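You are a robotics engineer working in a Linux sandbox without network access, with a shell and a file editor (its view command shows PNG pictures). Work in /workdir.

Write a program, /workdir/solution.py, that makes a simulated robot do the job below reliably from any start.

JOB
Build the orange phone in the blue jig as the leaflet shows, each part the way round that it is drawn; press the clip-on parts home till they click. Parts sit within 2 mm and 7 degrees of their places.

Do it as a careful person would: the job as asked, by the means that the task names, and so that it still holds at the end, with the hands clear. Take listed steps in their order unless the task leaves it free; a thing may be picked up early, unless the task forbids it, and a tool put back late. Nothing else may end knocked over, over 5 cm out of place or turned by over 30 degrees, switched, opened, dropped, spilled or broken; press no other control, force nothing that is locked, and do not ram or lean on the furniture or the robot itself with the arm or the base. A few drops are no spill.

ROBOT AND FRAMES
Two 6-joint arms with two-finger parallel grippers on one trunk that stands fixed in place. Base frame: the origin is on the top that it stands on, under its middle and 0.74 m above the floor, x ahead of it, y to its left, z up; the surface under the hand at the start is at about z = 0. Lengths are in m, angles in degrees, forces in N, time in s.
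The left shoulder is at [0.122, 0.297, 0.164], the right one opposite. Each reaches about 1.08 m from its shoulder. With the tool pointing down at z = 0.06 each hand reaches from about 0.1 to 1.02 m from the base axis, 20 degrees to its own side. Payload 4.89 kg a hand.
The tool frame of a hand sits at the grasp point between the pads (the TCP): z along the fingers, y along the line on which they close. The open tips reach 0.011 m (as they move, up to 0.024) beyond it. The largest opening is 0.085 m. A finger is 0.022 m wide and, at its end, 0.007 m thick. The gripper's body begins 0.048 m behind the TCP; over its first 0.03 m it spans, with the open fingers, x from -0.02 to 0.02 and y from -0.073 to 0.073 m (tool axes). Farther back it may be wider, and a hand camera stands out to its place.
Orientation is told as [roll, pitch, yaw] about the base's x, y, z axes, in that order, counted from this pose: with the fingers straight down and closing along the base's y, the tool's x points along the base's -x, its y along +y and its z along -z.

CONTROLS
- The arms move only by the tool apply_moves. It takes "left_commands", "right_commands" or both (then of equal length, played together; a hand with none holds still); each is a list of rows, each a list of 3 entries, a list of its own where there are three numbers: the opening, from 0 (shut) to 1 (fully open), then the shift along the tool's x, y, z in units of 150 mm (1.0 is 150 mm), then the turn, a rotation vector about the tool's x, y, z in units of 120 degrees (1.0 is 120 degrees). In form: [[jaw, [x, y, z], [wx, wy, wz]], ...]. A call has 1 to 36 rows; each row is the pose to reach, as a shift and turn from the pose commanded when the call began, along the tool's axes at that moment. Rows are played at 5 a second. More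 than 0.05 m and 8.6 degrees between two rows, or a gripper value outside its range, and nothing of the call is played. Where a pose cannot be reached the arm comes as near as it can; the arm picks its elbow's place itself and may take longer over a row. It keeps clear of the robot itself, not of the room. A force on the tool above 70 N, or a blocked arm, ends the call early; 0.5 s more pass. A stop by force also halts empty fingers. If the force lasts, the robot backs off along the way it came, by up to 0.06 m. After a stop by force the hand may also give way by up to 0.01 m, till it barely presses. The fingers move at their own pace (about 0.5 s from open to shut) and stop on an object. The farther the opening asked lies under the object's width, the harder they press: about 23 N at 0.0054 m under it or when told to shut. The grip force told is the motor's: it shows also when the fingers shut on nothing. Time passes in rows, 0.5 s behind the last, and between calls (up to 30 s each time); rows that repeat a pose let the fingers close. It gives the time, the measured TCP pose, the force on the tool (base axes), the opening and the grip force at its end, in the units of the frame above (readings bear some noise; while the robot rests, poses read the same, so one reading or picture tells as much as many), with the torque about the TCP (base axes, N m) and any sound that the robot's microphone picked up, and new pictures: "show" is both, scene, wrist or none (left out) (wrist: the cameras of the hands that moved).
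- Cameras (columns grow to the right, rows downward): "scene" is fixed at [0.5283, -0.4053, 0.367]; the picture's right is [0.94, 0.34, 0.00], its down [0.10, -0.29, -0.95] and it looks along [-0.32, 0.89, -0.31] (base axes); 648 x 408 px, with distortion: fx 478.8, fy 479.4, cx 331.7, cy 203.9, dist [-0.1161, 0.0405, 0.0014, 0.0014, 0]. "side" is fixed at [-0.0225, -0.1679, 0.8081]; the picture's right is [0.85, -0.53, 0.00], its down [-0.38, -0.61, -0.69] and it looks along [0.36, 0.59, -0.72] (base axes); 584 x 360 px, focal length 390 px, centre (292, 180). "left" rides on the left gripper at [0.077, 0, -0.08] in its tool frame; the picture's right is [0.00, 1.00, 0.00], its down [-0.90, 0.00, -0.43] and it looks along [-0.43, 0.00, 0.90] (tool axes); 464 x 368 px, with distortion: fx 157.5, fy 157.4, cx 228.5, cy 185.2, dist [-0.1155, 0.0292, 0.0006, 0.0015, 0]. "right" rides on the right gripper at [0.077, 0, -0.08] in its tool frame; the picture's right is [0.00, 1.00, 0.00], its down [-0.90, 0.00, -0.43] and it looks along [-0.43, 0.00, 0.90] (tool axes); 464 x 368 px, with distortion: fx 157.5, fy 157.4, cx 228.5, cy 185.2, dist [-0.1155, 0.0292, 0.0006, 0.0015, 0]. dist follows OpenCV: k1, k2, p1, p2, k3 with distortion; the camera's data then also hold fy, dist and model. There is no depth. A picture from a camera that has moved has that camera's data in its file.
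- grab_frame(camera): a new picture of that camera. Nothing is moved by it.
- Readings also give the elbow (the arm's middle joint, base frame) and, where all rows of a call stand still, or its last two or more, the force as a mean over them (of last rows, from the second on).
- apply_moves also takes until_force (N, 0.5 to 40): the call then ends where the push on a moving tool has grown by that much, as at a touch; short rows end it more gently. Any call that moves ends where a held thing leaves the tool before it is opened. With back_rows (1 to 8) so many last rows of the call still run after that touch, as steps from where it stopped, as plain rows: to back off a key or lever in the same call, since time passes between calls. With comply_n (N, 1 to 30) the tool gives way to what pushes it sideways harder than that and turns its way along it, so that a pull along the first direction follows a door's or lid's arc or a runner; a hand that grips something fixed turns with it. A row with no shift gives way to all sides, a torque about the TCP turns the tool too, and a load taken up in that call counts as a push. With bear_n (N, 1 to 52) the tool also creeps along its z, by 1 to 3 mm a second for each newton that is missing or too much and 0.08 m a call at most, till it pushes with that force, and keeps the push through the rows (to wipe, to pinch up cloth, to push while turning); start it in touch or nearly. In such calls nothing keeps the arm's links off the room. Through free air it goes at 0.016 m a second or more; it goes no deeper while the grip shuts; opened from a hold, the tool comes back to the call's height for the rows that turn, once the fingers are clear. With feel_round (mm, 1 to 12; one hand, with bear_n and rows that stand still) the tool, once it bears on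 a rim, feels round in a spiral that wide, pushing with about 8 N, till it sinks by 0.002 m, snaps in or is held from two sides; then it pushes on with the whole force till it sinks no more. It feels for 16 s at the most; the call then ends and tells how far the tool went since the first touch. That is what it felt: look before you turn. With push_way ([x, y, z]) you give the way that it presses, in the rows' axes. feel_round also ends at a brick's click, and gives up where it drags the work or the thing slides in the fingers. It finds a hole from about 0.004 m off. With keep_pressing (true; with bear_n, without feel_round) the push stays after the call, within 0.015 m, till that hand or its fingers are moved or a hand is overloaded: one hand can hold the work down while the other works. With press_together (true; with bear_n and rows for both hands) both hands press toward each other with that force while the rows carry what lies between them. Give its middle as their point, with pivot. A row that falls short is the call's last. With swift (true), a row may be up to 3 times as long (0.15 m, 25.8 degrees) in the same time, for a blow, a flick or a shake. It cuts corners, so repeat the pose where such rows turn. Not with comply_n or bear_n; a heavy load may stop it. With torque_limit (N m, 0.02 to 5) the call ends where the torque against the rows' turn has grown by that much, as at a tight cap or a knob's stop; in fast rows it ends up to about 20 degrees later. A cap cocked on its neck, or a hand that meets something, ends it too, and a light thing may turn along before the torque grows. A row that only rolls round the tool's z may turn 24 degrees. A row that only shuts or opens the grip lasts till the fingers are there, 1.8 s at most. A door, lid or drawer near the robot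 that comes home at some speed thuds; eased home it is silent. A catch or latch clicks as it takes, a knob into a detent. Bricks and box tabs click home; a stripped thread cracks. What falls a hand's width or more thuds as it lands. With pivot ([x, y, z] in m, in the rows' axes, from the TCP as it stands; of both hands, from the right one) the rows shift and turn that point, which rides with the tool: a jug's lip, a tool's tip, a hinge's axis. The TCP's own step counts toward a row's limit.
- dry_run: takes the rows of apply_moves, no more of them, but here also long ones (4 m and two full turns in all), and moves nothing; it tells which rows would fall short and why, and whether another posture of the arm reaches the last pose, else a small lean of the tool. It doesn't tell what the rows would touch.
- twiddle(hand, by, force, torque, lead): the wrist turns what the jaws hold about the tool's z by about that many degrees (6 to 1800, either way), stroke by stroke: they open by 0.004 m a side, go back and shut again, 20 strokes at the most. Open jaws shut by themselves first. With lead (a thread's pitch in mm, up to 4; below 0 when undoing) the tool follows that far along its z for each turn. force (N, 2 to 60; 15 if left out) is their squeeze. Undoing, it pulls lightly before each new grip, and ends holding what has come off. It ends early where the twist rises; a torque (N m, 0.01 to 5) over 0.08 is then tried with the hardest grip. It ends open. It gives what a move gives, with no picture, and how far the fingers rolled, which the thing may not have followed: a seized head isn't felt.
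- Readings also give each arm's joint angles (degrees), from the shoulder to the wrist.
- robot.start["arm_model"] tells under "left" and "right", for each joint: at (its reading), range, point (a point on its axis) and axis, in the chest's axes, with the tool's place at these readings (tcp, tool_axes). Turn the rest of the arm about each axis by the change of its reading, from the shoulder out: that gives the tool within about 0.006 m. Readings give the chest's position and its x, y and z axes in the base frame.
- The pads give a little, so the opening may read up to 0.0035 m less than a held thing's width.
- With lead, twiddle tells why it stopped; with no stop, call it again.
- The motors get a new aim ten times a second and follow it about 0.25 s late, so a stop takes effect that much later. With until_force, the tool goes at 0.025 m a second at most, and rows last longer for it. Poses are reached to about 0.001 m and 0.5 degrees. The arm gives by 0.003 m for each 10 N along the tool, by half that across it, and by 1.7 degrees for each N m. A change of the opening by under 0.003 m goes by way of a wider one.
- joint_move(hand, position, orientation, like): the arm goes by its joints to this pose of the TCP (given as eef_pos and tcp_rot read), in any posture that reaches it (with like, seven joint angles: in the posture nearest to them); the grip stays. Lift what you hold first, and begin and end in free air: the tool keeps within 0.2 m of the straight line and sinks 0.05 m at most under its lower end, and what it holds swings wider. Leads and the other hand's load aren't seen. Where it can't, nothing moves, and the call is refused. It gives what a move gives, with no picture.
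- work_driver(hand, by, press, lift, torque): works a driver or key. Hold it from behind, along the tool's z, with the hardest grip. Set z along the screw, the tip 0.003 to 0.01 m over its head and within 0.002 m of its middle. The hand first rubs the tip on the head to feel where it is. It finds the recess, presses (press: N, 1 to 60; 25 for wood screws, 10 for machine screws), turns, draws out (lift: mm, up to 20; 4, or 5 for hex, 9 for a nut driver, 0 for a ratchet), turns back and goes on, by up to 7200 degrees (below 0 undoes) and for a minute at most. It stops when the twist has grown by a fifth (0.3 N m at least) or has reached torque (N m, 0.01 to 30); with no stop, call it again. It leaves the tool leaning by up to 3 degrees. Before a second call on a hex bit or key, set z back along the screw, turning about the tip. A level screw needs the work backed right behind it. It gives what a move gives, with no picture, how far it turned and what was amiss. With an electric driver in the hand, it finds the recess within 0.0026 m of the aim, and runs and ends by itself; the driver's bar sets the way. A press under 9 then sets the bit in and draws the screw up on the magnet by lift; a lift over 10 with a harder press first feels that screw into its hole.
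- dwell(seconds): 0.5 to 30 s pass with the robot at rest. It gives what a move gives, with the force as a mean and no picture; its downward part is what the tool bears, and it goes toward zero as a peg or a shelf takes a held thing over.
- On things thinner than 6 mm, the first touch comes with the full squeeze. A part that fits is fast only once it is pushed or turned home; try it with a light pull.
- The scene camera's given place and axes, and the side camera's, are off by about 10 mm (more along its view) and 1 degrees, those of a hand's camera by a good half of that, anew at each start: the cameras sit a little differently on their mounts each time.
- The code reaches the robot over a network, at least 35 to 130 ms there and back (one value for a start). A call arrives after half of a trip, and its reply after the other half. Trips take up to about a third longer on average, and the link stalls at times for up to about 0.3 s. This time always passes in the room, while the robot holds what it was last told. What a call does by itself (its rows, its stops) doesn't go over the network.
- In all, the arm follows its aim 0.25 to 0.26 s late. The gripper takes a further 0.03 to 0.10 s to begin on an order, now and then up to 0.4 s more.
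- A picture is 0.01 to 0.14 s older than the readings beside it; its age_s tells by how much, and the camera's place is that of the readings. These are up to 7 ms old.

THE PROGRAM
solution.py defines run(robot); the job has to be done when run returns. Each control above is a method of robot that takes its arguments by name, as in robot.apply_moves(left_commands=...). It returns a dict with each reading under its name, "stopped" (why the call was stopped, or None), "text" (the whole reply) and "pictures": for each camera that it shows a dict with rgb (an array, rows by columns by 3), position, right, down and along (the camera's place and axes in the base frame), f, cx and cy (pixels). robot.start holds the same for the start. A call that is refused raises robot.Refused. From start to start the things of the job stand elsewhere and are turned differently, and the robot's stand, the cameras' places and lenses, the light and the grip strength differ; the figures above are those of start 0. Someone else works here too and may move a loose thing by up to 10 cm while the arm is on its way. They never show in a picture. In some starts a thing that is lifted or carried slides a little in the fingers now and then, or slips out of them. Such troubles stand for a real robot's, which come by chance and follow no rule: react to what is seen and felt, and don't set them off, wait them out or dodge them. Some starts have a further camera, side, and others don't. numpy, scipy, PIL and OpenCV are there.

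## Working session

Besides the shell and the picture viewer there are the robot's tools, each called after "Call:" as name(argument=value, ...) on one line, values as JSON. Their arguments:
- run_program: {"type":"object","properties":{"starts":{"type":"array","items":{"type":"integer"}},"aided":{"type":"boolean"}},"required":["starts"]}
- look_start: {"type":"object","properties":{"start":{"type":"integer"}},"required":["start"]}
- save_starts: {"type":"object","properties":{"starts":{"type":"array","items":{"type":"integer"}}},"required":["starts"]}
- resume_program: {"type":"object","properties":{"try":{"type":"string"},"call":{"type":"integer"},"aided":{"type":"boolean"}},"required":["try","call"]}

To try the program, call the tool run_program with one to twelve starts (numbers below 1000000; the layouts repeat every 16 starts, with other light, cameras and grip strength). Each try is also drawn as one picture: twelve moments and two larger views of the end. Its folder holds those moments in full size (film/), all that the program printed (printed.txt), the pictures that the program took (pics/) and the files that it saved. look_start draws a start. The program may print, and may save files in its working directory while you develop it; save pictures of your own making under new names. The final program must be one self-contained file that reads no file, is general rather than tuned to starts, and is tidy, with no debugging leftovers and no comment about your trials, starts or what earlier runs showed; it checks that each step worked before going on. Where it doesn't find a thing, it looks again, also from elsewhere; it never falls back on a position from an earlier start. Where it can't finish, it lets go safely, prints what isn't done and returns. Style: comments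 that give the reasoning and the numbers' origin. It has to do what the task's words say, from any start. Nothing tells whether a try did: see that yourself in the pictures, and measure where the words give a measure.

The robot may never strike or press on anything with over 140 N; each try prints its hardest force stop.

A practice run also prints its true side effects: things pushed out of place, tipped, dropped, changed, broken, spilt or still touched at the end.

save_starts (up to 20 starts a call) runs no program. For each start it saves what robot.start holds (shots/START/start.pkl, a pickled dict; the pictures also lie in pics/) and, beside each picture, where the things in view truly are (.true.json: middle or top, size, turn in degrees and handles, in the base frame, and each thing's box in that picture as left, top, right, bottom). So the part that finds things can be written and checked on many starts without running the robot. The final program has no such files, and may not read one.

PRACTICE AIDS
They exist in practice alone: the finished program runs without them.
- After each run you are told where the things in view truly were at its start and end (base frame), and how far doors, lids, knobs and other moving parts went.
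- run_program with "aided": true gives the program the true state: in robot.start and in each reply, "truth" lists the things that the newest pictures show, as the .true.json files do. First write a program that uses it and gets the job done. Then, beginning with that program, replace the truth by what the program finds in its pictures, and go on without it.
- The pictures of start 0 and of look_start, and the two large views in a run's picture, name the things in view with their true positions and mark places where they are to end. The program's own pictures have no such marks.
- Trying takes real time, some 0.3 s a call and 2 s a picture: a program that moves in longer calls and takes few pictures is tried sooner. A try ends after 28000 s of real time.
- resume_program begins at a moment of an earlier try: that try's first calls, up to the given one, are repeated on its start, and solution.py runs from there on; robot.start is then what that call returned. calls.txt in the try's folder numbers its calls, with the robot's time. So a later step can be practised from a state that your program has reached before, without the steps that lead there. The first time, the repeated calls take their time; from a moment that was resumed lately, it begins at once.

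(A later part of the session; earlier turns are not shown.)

```bash
cd /workdir; ls; cat build.sh; wc -l src/*; cat src/35_parts.py
```

```text
__pycache__
ba0.py
base.py
build.sh
dev.py
devwrap.py
e_dry.py
e_grip.py
e_main.py
e_mech.py
e_roll.py
e_survey.py
e_thin.py
exp.py
fake.py
geo.py
jigs.pkl
leaf.py
leaf2.py
lib.py
models0.py
ortho0.py
pics
pos9.pkl
runs
shapefit.py
shots
solution.py
src
start0
truth_util.py
v
x_drop.py
#!/bin/bash
# build.sh [extra files]: solution.py = src + extras;  build.sh final: src without the lines that end in #D
cd /workdir
if [ "$1" = final ]; then cat src/[0-9]*.py | grep -v '#D$' > solution.py; else cat src/[0-9]*.py "$@" > solution.py; fi
python3 -m py_compile solution.py
    80 src/00_head.py
   106 src/10_view.py
    62 src/20_room.py
   232 src/30_fit.py
   152 src/35_parts.py
    79 src/38_search.py
   215 src/40_kin.py
   258 src/50_rig.py
   131 src/60_grips.py
   344 src/70_find.py
   474 src/80_work.py
  2133 total
# ----------------------------------------------------------------------------------------------
# The jig and the parts. All sizes are in mm, measured in close pictures of the hand cameras.
# ----------------------------------------------------------------------------------------------
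CORNERS = [(i, j) for i in BOTH for j in BOTH]


def rim(outline, bottom, top, colour="black", closed=True):
    """The thin walls round a pocket. They lean outward, so they funnel a part in."""
    walls = []
    for a, b in zip(outline[:None if closed else -1], np.roll(outline, -1, 0)):
        out = unit(np.array([b[1] - a[1], a[0] - b[0]]))
        foot = np.array([a, b, b + 0.7 * out, a + 0.7 * out])
        walls += solid(foot + 0.45 * out, bottom, top, colour, foot)
    return walls


def block(length, width, height, colour, *details):
    return Shape(height, solid(box(0, 0, length, width), 0, height, colour), *details)


def bracket(length, *details):
    """A thin plate on two legs."""
    legs = [solid(box(0, s * 27.5, length - 2, 1), 0, 8, "leg") for s in BOTH]
    return Shape(8.8, *legs, solid(box(0, 0, length, 56.7), 8, 8.8, "black"), *details)


JIG_PAD = 15.8
JIG = Shape(
    7.9, solid(box(0, 0, 198, 111, 6), 0, 7.9, "blue"), mark(np.array([[-82, 10], [-96.3, 0], [-82, -10]]), 7.9, "red"),
    solid(box(0, 0, 133, 49), 7.9, JIG_PAD, "black"), mark(box(0, -46, 108, 8), 7.9, "text"),
    *[solid(disc(91 * i, 47 * j, 6.3), 7.9, 9, "steel") + solid(box(60.5 * i, 33.5 * j, 18, 4), 7.9, 20.7, "white")
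      + solid(box(71.5 * i, 22.2 * j, 4, 18), 7.9, 20.7, "white") for i, j in CORNERS])

PLATE, POSTS, BOARD = 3.3, 5.0, 6.2         # heights of the frame's floor, its posts and the boards' faces
FRAME = Shape(
    PLATE, solid(box(0, 0, 138, 62, 5), 0, 1.6, "glass"), solid(box(0, 0, 133.7, 57.8, 4), 1.6, PLATE, "plate"),
    mark(np.array([[-32.5, -2], [-39.7, -7], [-32.5, -12]]), PLATE, "red"),
    *[rim(outline, PLATE, 5.3) for outline in (box(-57.5, -17, 13.6, 9.6), box(-58.5, 0, 9.6, 13.6), box(-58.5, 17, 10.6, 10.6),
                                               box(54, 16.5, 17.6, 17.6), disc(54, -19.5, 11.6))],
    *[rim(([17, 0] + [i, j] * np.array([[24.3, 17.3], [24.3, 26.3], [15.3, 26.3]]))[::i * j], PLATE, 5.3, closed=False)
      for i, j in CORNERS],
    *[solid(disc(x, y, 4.6), PLATE, POSTS, "post") for x, y in ((-45, 21), (-29.5, 0), (-14, -21), (48, 3), (60, 3))],
    *[solid(disc(x, y, 4.6), PLATE, POSTS, "gold") + solid(disc(x, y, 0.8), POSTS, 7.5, "gold", disc(x, y, 2))
      for x, y in ((-45, -21), (-14, 21), (48, -8), (60, -8))])

MAIN_BOARD = block(
    38.6, 52.8, 1.2, "board", *[mark(disc(15.3 * s, 20.7 * s, 2.7), 1.2, "hole") for s in BOTH],
    rim(box(-10.5, 16.5, 14.4, 14.4), 1.2, 3), rim(box(-10.5, 0, 11.4, 11.4), 1.2, 3),
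    rim(box(8.5, -9.5, 14.2, 8.2), 1.2, 3, "steel"), solid(box(14.5, -21, 4, 8), 1.2, 2.5, "white"),
    *[mark(outline, 1.2, "gold") for outline in (box(-10.5, 16.5, 9, 3), box(-10.5, 0, 6, 3), box(8, 6.5, 18, 18),
                                                 box(-7.5, -16, 10, 12), *[box(x, -9.5, 1.2, 5) for x in (4.5, 8.5, 12.5)])],
    solid(box(8, 6.5, 16, 16), 1.2, 3, "black"), solid(box(-7.5, -16, 8, 10), 1.2, 3, "black"))

PORT_BOARD = block(
    19.8, 17.6, 1.2, "navy", *[mark(disc(6 * s, -5, 2.8), 1.2, "hole") for s in BOTH],
    solid(box(-5.5, 3.1, 4, 8), 1.2, 2.5, "white"), solid(box(6.3, 3.1, 7.1, 8.6), 1.2, 4.3, "steel"))

LINK_STRIP = Shape(
    1.7, solid(np.array([[-10, -14.1], [10, 7.1], [10, 14.1], [-10, -7.1]]), 1, 1.7, "orange"),
    *[solid(box(20 * s, 10.6 * s, 20.3, 7), 1, 1.7, "orange") + solid(box(31.75 * s, 10.6 * s, 6, 9), 0, 2.2, "black")
      + mark(box(31.75 * s, 10.6 * s, 5, 7.4), 2.2, "steel") for s in BOTH], sag=1)

BACK_COVER = Shape(
    13.5, solid(box(0, 0, 138, 62, 5), 0, 13.5, "orange"), rim(box(-40, 8.25, 15.3, 33.4), 13.5, 14.9, "rust"),
    *[mark(disc(x, y, diameter), 13.5, "hole") for x, y, diameter in ((-40, 16.5, 9.8), (-40, 0, 8.6), (-20.5, 0, 13.8))],
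    mark(box(24, 0, 44, 12), 13.5, "text"))


class Part:
    """A part and its place in the phone.

    place: x, y and the foot's height in the frame's axes. symmetry: the turn (degrees) after which it
    looks the same, 0 if round. sides: length, width and top of the faces that the pads can hold.
    presses: the spots (x, y, height) on which it is pressed home. clips: whether it clicks in.
    handles: where a thin part can be held when it lies flat (x, y, the tips' height, width, way of closing).
    """

    def __init__(self, name, shape, place, symmetry, sides, presses=None, clips=False, handles=()):
        self.name, self.shape, self.symmetry, self.clips, self.handles = name, shape, symmetry, clips, handles
        self.place = Frame(np.array(place) * MM)
        self.sides = np.array(sides) * MM
        self.thin = self.sides[2] < 3 * MM      # the fingertips have to reach below its foot
        self.long = shape.reach > 0.02
        self.presses = np.array(presses) * MM if presses else np.array([[0, 0, shape.height]])

    @cached_property
    def tumbled(self):
        """The part as it may lie after a fall: face down, or on a side that is not too narrow to stand on."""
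        ways = []
        for turn in ([180, 0, 0], [90, 0, 0], [0, 90, 0])[:1 if self.thin else 2 if self.symmetry < 180 else 3]:
            shape = self.shape.tumbled(turn_by(turn))
            sides = np.ptp(shape.points, axis=0) / MM
            if shape.reach < 0.036 and sides[2] < 5 * sides[:2].min():      # longer things do not turn over
                ways.append(Part(self.name, shape, (0, 0, 0), self.symmetry if turn[0] == 180 else 360, sides))
        return ways


def shield(length, width, colour, hole_x, hole_y):
    return block(length, width, 3.9, colour, *[mark(disc(hole_x * i, hole_y * j, 1.15), 3.9, "black") for i, j in CORNERS])


# In the leaflet's order. Within a step, each part comes while the fingers still have room beside it.
PARTS = [
    Part("phone frame", FRAME, (0, 0, 0), 360, (138, 62, 1.6), [(10, 0, PLATE)],
         handles=[(x, 0, 1.2, 57.8, 90) for x in (0, -20, 20, -39, 39)]),
    Part("headphone jack", block(12.6, 8.6, 5, "red", *[mark(box(0, 2 * s, 9, 1.1), 5, "gold") for s in BOTH]),
         (-57.5, -17, PLATE), 180, (12.6, 8.6, 5)),
    Part("earpiece", block(8.6, 12.6, 5, "white", mark(box(0, 0, 4, 9, 1.7), 5, "grey")),
         (-58.5, 0, PLATE), 180, (8.6, 12.6, 5)),
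    Part("selfie camera", block(9.6, 9.6, 4.7, "purple", solid(disc(0, 0, 6.5), 4.7, 4.9, "black")),
         (-58.5, 17, PLATE), 90, (9.6, 9.6, 4.7)),
    Part("vibration motor", Shape(4, solid(disc(0, 0, 10.6), 0, 4, "steel"), mark(disc(0, 0, 8.4), 4, "azure")),
         (54, -19.5, PLATE + 0.5), 0, (10.6, 10.6, 4)),
    Part("loudspeaker", block(16.6, 16.6, 5, "black", mark(disc(0, 0, 13), 5, "grey")),
         (54, 16.5, PLATE), 90, (16.6, 16.6, 5)),
    Part("main board", MAIN_BOARD, (-29.5, 0, POSTS), 360, (38.6, 52.8, 1.1), [(4, 0, 3)], handles=[(-10.5, 27, 1.2, 16.7, 0)]),
    Part("port board", PORT_BOARD, (54, -3, POSTS), 360, (19.8, 99, 1.2), [(5, 3, 4.3)], handles=[(6.3, 3.1, 1.2, 8.6, 90)]),
    Part("wide camera", block(10.6, 10.6, 4.3, "brass", solid(disc(0, 0, 7.7), 4.3, 5.8, "black")),
         (-40, 0, BOARD), 90, (10.6, 10.6, 4.2), clips=True),
    Part("main camera", block(13.6, 13.6, 4.2, "black", solid(disc(0, 0, 9.4), 4.2, 5.7, "ring"), mark(disc(0, 0, 5.5), 5.7, "lens")),
         (-40, 16.5, BOARD), 90, (13.6, 13.6, 4.2), clips=True),
    Part("square shield", shield(17.7, 17.7, "steel", 4.5, 4.5), (-21.5, 6.5, BOARD), 90, (17.7, 17.7, 3.9), clips=True),
    Part("card reader", block(13.8, 7.9, 3.8, "yellow", mark(box(0, 0, 9, 4.9), 3.8, "steel")),
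         (-21, -9.5, BOARD), 180, (13.8, 7.9, 3.8), clips=True),
    Part("copper shield", shield(9.8, 11.8, "copper", 2.5, 3), (-37, -16, BOARD), 180, (9.8, 11.8, 3.9), clips=True),
    Part("battery", block(47.4, 51.6, 5.3, "teal", mark(box(-19.6, 0, 7.1, 50.6), 5.3, "cream"),
                          mark(box(4, -1, 33.5, 41), 5.3, "text")),
         (17, 0, PLATE), 360, (47.4, 51.6, 5.3)),
    Part("link strip", LINK_STRIP, (16.75, -10.5, 7.6), 180, (69.5, 99, 2), [(31.75 * s, 10.6 * s, 2.2) for s in BOTH],
         clips=True, handles=[(0, 0, 0, 69.5, 0), *[(31.75 * s, 10.6 * s, 0, 9, 90) for s in BOTH]]),
    Part("large bracket", bracket(38.7, mark(disc(-10.5, 16.5, 11.8), 8.8, "hole"), mark(disc(-10.5, 0, 10), 8.8, "hole"),
                                  mark(box(8, 21, 12, 3), 8.8, "gold"), mark(box(8, -19, 12, 8), 8.8, "gold"),
                                  rim(disc(8.9, 0, 12.5), 8.8, 10.3, "ring")),
         (-29.5, 0, PLATE), 360, (38.7, 56.7, 8.8), [(4, 0, 10.3)], clips=True),
    Part("small bracket", bracket(18.8, *[mark(box(0, 18 * s, 12, 6), 8.8, "gold") for s in BOTH]),
         (54, 0, PLATE), 180, (18.8, 56.7, 8.8), clips=True),
    Part("fingerprint reader", Shape(3.9, solid(disc(0, 0, 11.7), 0, 3.9, "green"), mark(disc(0, 0, 11.7), 3.9, "steel"),
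                                     mark(disc(0, 0, 9.4), 3.91, "green")),
         (-20.6, 0, PLATE + 8.8), 0, (11.7, 11.7, 3.9)),
    Part("back cover", BACK_COVER, (0, 0, 2.5), 360, (138, 62, 13.5), [(0, 0, 13.5)], clips=True),
    Part("camera cover", Shape(3.9, solid(box(0, 0, 14.7, 32.6, 2), 0, 3.9, "slate"),
                               *[mark(disc(0, 8.2 * s, 8.6), 3.9, "ring") + mark(disc(0, 8.2 * s, 5.5), 3.91, "lens") for s in BOTH]),
         (-40, 8.25, 16), 180, (14.7, 32.6, 3.9), clips=True),
]


def assembly(parts):
    """The shape of these parts in their places."""
    solids = [(part.place(top), part.place(foot), colour) for part in parts for top, foot, colour in part.shape.solids]
    return Shape(POSTS, solids)
```

```bash
cd /workdir; cat src/70_find.py
```

```text
# ----------------------------------------------------------------------------------------------
# Finding the jig and the parts
# ----------------------------------------------------------------------------------------------
CLOSE = 0.135                   # the nearest view that keeps the fingertips 0.04 m over the bench
DOUBTFUL, SURE = 0.3, 0.62      # a look-alike explains up to half of a close view, the right part more
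TRAY_TOP, PEDESTAL_TOP = 5.8 * MM, 12.8 * MM        # over the bench, by touch


class Sighting:
    """A part as views show it. stance is the part itself if it lies face up, else one of its tumbled."""

    def __init__(self, stance, pose, compared=(), view=None):
        self.stance, self.pose, self.compared, self.view = stance, pose, compared, view

    @property
    def agreed(self):
        return np.mean([c.explained for c in self.compared] or [1.0])

    @cached_property
    def merit(self):
        return (self.agreed + np.mean([c.likeness for c in self.compared])) / 2

    @property
    def lead(self):
        """Where to look for it again: its point and its yaw, as a search gives them."""
        return np.array([*self.pose.p[:2], SEARCH_LEVEL]), self.pose.yaw


def measure(views, stance, point, yaw, levels):
    """The sighting of a part that the first view shows at this point with about this yaw.

    Pictures tell a small part's height only to a few mm, so it is put on one of the levels (height,
    head start) that it can lie on, unless it clearly fits better askew or higher up.
    """
    shape, eye = stance.shape, views[0].camera.p
    turn, softs = "Z" * bool(stance.symmetry), SOFTS if stance.long else SOFTS[1:]
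    tries = []
    for foot, head_start in levels:
        top = eye + (point - eye) * (eye[2] - foot - shape.level) / (eye[2] - point[2])
        for flip in (0, 180) if stance.symmetry == 360 else (0,):
            seen = Sighting(stance, *fit(views, shape, Frame(top - shape.level * UP, turn_z(yaw + flip)), "xy" + turn, softs))
            tries.append((seen.merit + head_start, seen))
    _, seen = max(tries, key=lambda entry: entry[0])
    level = seen.pose
    loose = Sighting(stance, *fit(views, shape, level, "xyz" + turn, softs))
    if loose.merit > seen.merit + 0.08 and loose.pose.p[2] > level.p[2] + 1.5 * MM:
        seen = loose
    # A long part may lie with one end or side on the edge of a tray, on the jig or on another part.
    for index, (x, y) in enumerate([(0, 0), (12, 0), (-12, 0), (0, 10), (0, -10)] * stance.long):
        if not index or DOUBTFUL / 2 < seen.agreed < SURE:
            guess = level @ Frame([0, 0, 0.004 * bool(index)], turn_by([x, y, 0]))
            loose = Sighting(stance, *fit(views, shape, guess, "xyzXYZ", softs))
            if loose.merit > seen.merit + 0.03 and (loose.pose.tilt > 1.5 or loose.pose.p[2] > level.p[2] + 1.5 * MM):
                seen = loose
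    return seen


def covers(shape, centre, yaw, point, margin=3 * MM):
    """Whether the point lies on a shape with this centre and yaw, or within the margin round it."""
    return bool(np.all(np.abs((point - centre) @ turn_z(yaw))[:2] < np.abs(shape.points[:, :2]).max(0) + margin))


def taken_up(view, patch, size, step, on_bench):
    """The share of a patch of ground that is seen to bear something or, if it is to be bench, to be a tray."""
    image, valid = view.plan(patch, size, step)
    strange = strangeness((image @ COLOUR_AXES).transpose(2, 0, 1)) > 35 ** 2
    return np.mean(valid & (strange | on_bench & (tint(image)[..., 0] > -0.17)))


def jig_marks(view, jig):
    """How clearly the red arrow and the white lettering lie where they do on a jig with this pose.

    Either may have a part on it. The camera may still sit 0.01 m off, hence the wide windows.
    """
    image, _ = view.plan(jig.shifted(JIG.level * UP), (200, 128), MM)
    arrow = np.percentile(tint(image[:24, 52:76])[..., 0], 95)
    across = np.log(image[55:145, :32, 0] + 4).mean(0)
    lettering = np.max(across[6:-6] - np.maximum(across[:-12], across[12:]))
    return max(arrow, 0) + max(lettering, 0)


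class Finder:
    """Knows the bench from the hand cameras' pictures."""

    def __init__(self, rig):
        self.rig = rig
        self.overview = [hand.take_in(rig.reply["pictures"][side]) for side, hand in rig.hands.items()]
        self.side_wall, self.back_wall, self.leaflet = survey_room(rig.room, self.overview, 0.018)
        self.jig, self.leads, self.known = None, {}, {}
        self.built, self.wanted, self.relief = [], list(PARTS), Relief([])
        self.upset = False      # whether anything has fallen, so that parts may lie any way up
        self.astray = False     # whether the next part lies where it fell, or where it did not go in
        self.record = None      # a view of the jig from before that part was fetched

    def tick_off(self):
        """The next part is in the phone."""
        self.built.append(self.wanted.pop(0))
        self.relief, self.astray = Relief(self.built), False
        self.rig.highest = max(self.rig.highest, JIG_PAD * MM + self.built[-1].place.p[2] + self.built[-1].shape.height)

    def survey(self, spacing=0.19, shift=0.0):
        """Views of the whole bench, from the side wall to 1.1 m from it; beyond that lies another job."""
        columns = self.side_wall - np.arange(0.13 + shift, 1.1, spacing)
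        rows = np.arange(0.15 + shift / 2, self.back_wall - 0.05, spacing)
        views = []
        for point in [np.array([x, y, 0]) for i, y in enumerate(columns) for x in rows[::(-1) ** i]]:
            x, y, _ = self.leaflet.inverse()(point)
            if x < 0 or abs(y) > 0.21:
                views.append(self.rig.look_at(point, 1.25 * spacing))
        return [view for view in views if view]

    def hits(self, views, shape, symmetry):
        """Where the views show something like the shape, the likeliest first: (score, point, yaw)."""
        found = []
        for view in views:
            for score, point, yaw in search(view, shape, symmetry, 4):
                # Slanted views show the sides too, which the search does not draw.
                score -= 0.15 * (np.linalg.norm((point - view.camera.p)[:2]) / view.camera.p[2]) ** 2
                if score > 0.1 and self.side_wall - point[1] < 1.15 and not self.rig.room.hides(view.camera.p, point):
                    found.append((score, point, yaw))
        found.sort(key=lambda hit: -hit[0])
        return [hit for i, hit in enumerate(found) if all(np.linalg.norm(hit[1] - other[1]) > 0.02 for other in found[:i])]

    def sort_out(self, views):
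        """For each part still wanted, the places to look for it. A place goes first to the part most like it;
        large parts have a head start, since a mark on one can look like a small part."""
        stances = [(stance, part) for part in self.wanted for stance in self.stances(part)[:None if part is self.wanted[0] else 1]]
        hits = [(hit, part) for stance, part in stances for hit in self.hits(views, stance.shape, stance.symmetry)
                if not covers(FRAME, self.jig.p, self.jig.yaw, hit[1])]
        taken, leads = {}, {part: [] for part in self.wanted}
        for (score, point, yaw), part in sorted(hits, key=lambda entry: -entry[0][0] - 6 * entry[1].shape.reach):
            if part not in taken and not any(covers(other.shape, *place, point) for other, place in taken.items()):
                taken[part] = (point, yaw)
                leads[part].insert(0, (point, yaw))
            elif score > 0.25:
                leads[part].append((point, yaw))
        return leads

    def start(self):
        """Finds the jig, then each hand measures the bench's height, its camera's mount and the jig's place."""
        for shift in (0.0, 0.09):
            self.overview += self.survey(shift=shift)
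            for _, point, _ in self.hits(self.overview, JIG, 360)[:2]:
                if self.jig_near(point):
                    for hand in self.rig.hands.values():
                        self.touch_pad(hand)
                        self.calibrate(hand)
                    self.side_wall, self.back_wall, self.leaflet = survey_room(self.rig.room, self.overview, 0.01)
                    self.leads = self.sort_out(self.overview[2:])
                    return
        raise Trouble("the jig is not to be seen")

    def jig_near(self, point):
        """Whether a closer view shows the jig near this point, and which way round it lies."""
        view = self.rig.look_at(point, 0.2)
        for score, point, yaw in self.hits([view], JIG, 360)[:1] if view else []:
            ends = [Frame([*point[:2], 0], turn_z(yaw + turn)) for turn in (0, 180)]
            marks = [jig_marks(view, end) for end in ends]
            print(f"  jig {score:.2f} ends", np.round(marks, 2))  #D
            if score > 0.35 and abs(marks[0] - marks[1]) > 0.3:
                self.jig = ends[int(np.argmax(marks))]
        return self.jig is not None

    def touch_pad(self, hand):
        """The bench's height as this arm reads it, by a light touch on the jig's pad."""
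        hand.jaw = 0.0
        tools = [self.jig @ nip_frame([x, 0, JIG_PAD * MM + 0.008], closing, 0, 0.0)
                 for x in (0, 0.04, -0.04) for closing in (0, 90, 180, 270)]
        tools = [tool for tool, gap in zip(tools, hand.room_for(tools)) if gap > MARGIN]
        for tool in sorted(tools, key=lambda tool: abs(wrap(tool.yaw - hand.tool.yaw)))[:3]:
            try:
                hand.travel(tool.shifted(0.02 * UP))
                hand.look()
                hand.go(tool)
            except Trouble as trouble:
                print(f"  touching elsewhere: {trouble}")
                continue
            hand.bear(2, 20)
            hand.bear(3, 4)
            bench = hand.tool.p[2] - fingertip(0) - JIG_PAD * MM
            print(f"  {hand.side} touch {bench / MM:.2f} {hand.force}")  #D
            hand.rise(0.02)
            if abs(bench) < 3 * MM:     # the robot stands on the bench, so anything else was not the pad
                hand.bench = bench
                return

    def calibrate(self, hand):
        """Turning the hand between views of the jig tells the camera's offset from the jig's."""
        views = []
        for distances in ((0.15, 0.19), (0.21, 0.17)):
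            for index, roll in enumerate((-150, -90, -30, 30, 90, 150)):
                yaw = SIDE[hand.side] * (posture(hand.side, [tool_frame(self.jig.p, 0)])[2][0] + roll)
                point = self.jig([(-0.04, 0.04, 0)[index % 3], 0, 0.01])
                view = self.rig.look_at(point, distances[index % 2], yaw=yaw, hands=[hand])
                views += [view] if view else []
            if len(views) >= 3:
                pose, explained = calibrate(views, JIG, Frame([*self.jig.p[:2], hand.bench], self.jig.R))
                print(f"  {hand.side} mount", (hand.mount.error.p / MM).round(2), turn_of(hand.mount.error.R).round(2), (pose.p / MM).round(2), round(pose.yaw, 2), np.round(explained, 2))  #D
                if np.median(explained) > 0.4:      # a good fit explains about 0.6
                    self.jig, self.record = pose, views[-1]
                    hand.phone, hand.mount.known = pose.shifted(JIG_PAD * MM * UP), True
                    return
                hand.mount.error = Frame()
        print(f"  the {hand.side} hand gets no good views of the jig, and is left out")

    def stances(self, part):
        return [part] + part.tumbled * self.upset

    def whereabouts(self, part, last_seen):
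        """Places to look for a part, ever more widely: (point, yaw). Places known to hold another are left out."""
        def open_leads(leads):
            others = [other for other in self.wanted if other is not part]
            return (lead for lead in leads if not any(
                covers(other.shape, *self.known[other], lead[0]) for other in others if other in self.known))

        if self.astray and self.on_jig(last_seen[0], 0.04):
            yield from self.newcomers(part)
        leads = [last_seen] if last_seen else []
        leads += open_leads(([self.known[part]] if part in self.known else []) + self.leads[part][:4])
        yield from leads[:1]
        yield from open_leads(leads[1:2] * (not last_seen))
        if leads:
            # It may have been moved by 0.1 m. The fingers hide one side, so the hand turns and looks again.
            views = [self.rig.look_at(leads[0][0], 0.21)]
            if views[0]:
                views.append(self.rig.look_at(leads[0][0], 0.21, yaw=views[0].tool.yaw, hands=[self.rig.hands[views[0].side]]))
            yield from open_leads(self.sort_out([view for view in views if view])[part][:2])
        yield from open_leads(leads[1 if last_seen else 2:])
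        for spacing, shift in ((0.19, 0.09), (0.14, 0.0)):
            self.overview = self.survey(spacing, shift)
            self.leads = self.sort_out(self.overview)
            yield from open_leads(self.leads[part][:4])

    def newcomers(self, part):
        """Leads to what has fallen on the jig. Among the phone's own parts a search would go wrong, but a
        second picture from the place of the record shows what is new."""
        hand, size = self.rig.hands[self.record.side], np.array([211, 125])
        hand.jaw, patch = min(self.record.opening, FULL_OPENING), hand.phone.shifted(0.008 * UP)
        try:
            hand.travel(self.record.tool)
        except Trouble as trouble:
            print(f"  {trouble}")
            return
        (before, shown), (after, shows) = [view.plan(patch, size, MM) for view in (self.record, hand.look())]
        change = blur(np.log((after + 20) / (before + 20)), 1.0) * (shown & shows)[..., None]
        change = np.linalg.norm((change - blur(change, 15 + part.shape.reach / MM)) @ COLOUR_AXES, axis=-1)
        change = blur(np.minimum(change, 0.4), 0.4 * part.shape.reach / MM)
        row, column = np.unravel_index(change.argmax(), size)
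        print(f"  change {change.max():.2f} median {np.median(change):.2f} at {(patch([*([row, column] - size // 2) * MM, 0]) / MM).round()}")  #D
        if change.max() > 0.1:
            yield patch([*([row, column] - size // 2) * MM, 0]), 0.0

    def on_jig(self, point, margin=0.0):
        return covers(JIG, self.jig.p, self.jig.yaw, point, margin)

    def at_level(self, point):
        """The point, at about the height of the face of a part that lies there."""
        if not self.on_jig(point):
            return np.array([*point[:2], SEARCH_LEVEL])
        ground = np.median(self.relief.under(self.jig.inverse()(point), 0.008))
        return np.array([*point[:2], self.jig.p[2] + JIG_PAD * MM + ground + 0.005])

    def levels(self, hand, stance, point):
        """The heights at which a part's foot can be at this point, each with its head start in the choice."""
        if self.on_jig(point):
            heights = self.relief.under(hand.phone.inverse()(point), 0.6 * stance.shape.reach)
            heights = {*np.round(np.percentile(heights, (25, 60, 90), method="nearest"), 3)}
            return [(hand.phone.p[2] + height, 0) for height in heights]
        # Taken too high, a part is only missed; taken too low, the pads hold its pedestal and lift the tray.
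        return [(hand.bench, 0), (hand.bench + TRAY_TOP, 0), (hand.bench + PEDESTAL_TOP - stance.shape.sag, 0.05)]

    def match(self, hand, views, stance, point, within):
        """The sightings of a part with this stance, if two close views show something like it near the point."""
        found = []
        for pair in (views, views[::-1]):
            for score, place, yaw in search(pair[0], stance.shape, stance.symmetry, 1, point, within, self.on_jig(point)):
                # The sheen on a large part, or things under its ends, spoil the score but not the fit.
                if score > (0.03 if stance.long else 0.22) and all(seen.agreed < SURE for seen in found):
                    if not self.rig.room.hides(pair[0].camera.p, place):
                        found.append(measure(pair, stance, place, yaw, self.levels(hand, stance, place)))
        return sorted((seen for seen in found if seen.agreed > DOUBTFUL), key=lambda seen: -seen.agreed)[:1]

    def stands(self, hand, seen):
        """Whether the part is seen on a pedestal."""
        return abs(seen.pose.p[2] - hand.bench - PEDESTAL_TOP + seen.stance.shape.sag) < 0.2 * MM

    def recognise(self, hand, views, part, point):
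        """The sighting of the part in two close views of this point, or None."""
        # What slips from the fingers lands up to 0.035 m from them.
        within = 0.004 + 0.5 * part.shape.reach if self.on_jig(point) else 0.045 if self.astray else 0.025
        found = self.match(hand, views, part, point, within)
        if not any(self.stands(hand, seen) and seen.agreed > 0.45 for seen in found):
            for stance in self.stances(part)[1:]:
                found += [seen for seen in self.match(hand, views, stance, point, within) if seen.merit > 0.4]
        print(f"  {hand.side} seen", *[f"[{self.stances(part).index(s.stance)}: {(s.pose.p / MM).round(1)} {s.pose.yaw:.0f} tilt {s.pose.tilt:.1f} {s.agreed:.2f} {s.merit:.2f}]" for s in found])  #D
        found = [seen for seen in found if part.long or not any(
            np.linalg.norm(hand.phone(other.place.p) - seen.pose.p) < 3 * MM for other in self.built)]
        if not found:
            return None
        seen = max(found, key=lambda seen: seen.merit + 0.03 * (seen.stance is part))
        # It may be a look-alike or, unless it stands on a pedestal, a mark on a larger part.
        for other in self.wanted:
            larger = other.long and not part.long and not self.stands(hand, seen)
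            if other is not part and not self.on_jig(seen.pose.p) and (larger or seen.agreed < SURE or seen.stance is not part):
                for rival in self.match(hand, views, other, self.at_level(seen.pose.p), 0.025):
                    better = rival.agreed > min(seen.agreed, 0.5 if larger else 1)
                    if better and covers(other.shape, *rival.lead, seen.pose.p):
                        print(f"  that is the {other.name} {rival.agreed:.2f} {rival.merit:.2f}")  #D
                        self.known[other] = rival.lead
                        return None
        seen.view = views[0]
        return seen

    def inspect(self, hand, part, point):
        """Looks for the part near this point, from above and from the side."""
        distance, point = CLOSE + 0.4 * part.shape.reach, self.at_level(point)
        above = self.rig.look_at(point, distance, hands=[hand])
        if not above:
            raise Trouble(f"the {hand.side} hand gets no view of {point.round(3)}")
        # A second view from 30 degrees to the side gives the height, and is free of the metals' glare.
        ray = unit(above.camera.p - point)
        aside = above.tool.R[:, 1] * (-1 if ray @ above.tool.R[:, 1] > 0 else 1)
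        views = [above, self.rig.look_at(point, distance, unit(ray + 0.58 * aside), hands=[hand]) or above]
        return self.recognise(hand, views, part, point)

    def bare_spots(self, hand, radius):
        """Places with nothing but bench within this radius, as a fresh view confirms; near the jig first."""
        step, size, middle = 0.005, (121, 161), Frame([0.4, self.jig.p[1], hand.bench])
        green, seen = bench_maps(self.overview, middle, size, step)
        room = step * cv2.distanceTransform(np.pad(green > 0.7 * seen, 1).astype(np.uint8), cv2.DIST_L2, 3)[1:-1, 1:-1]
        spots = [middle([*(cell - np.array(size) // 2) * step, 0]) for cell in np.argwhere(room > radius)]
        # An upright tool has the most freedom from 0.33 m off both shoulders on.
        spots.sort(key=lambda spot: np.linalg.norm(spot - self.jig.p) + 5 * sum(
            max(0, 0.33 - np.linalg.norm(spot[:2] - SHOULDER[:2] * [1, side])) for side in BOTH))
        for _ in range(4):
            view = spots and self.rig.look_at(spots[0], CLOSE + radius, hands=[hand])
            if view:
                if hand.load:
                    view.hide([ball[:3] + ball[3] * np.array(way) for ball in hand.load for way in product(BOTH, repeat=3)])
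                if taken_up(view, Frame(spots[0]), (25, 25), radius / 15, True) < 0.03:
                    yield spots[0]
            spots = [spot for spot in spots if np.linalg.norm(spot - spots[0]) > 0.06]
```

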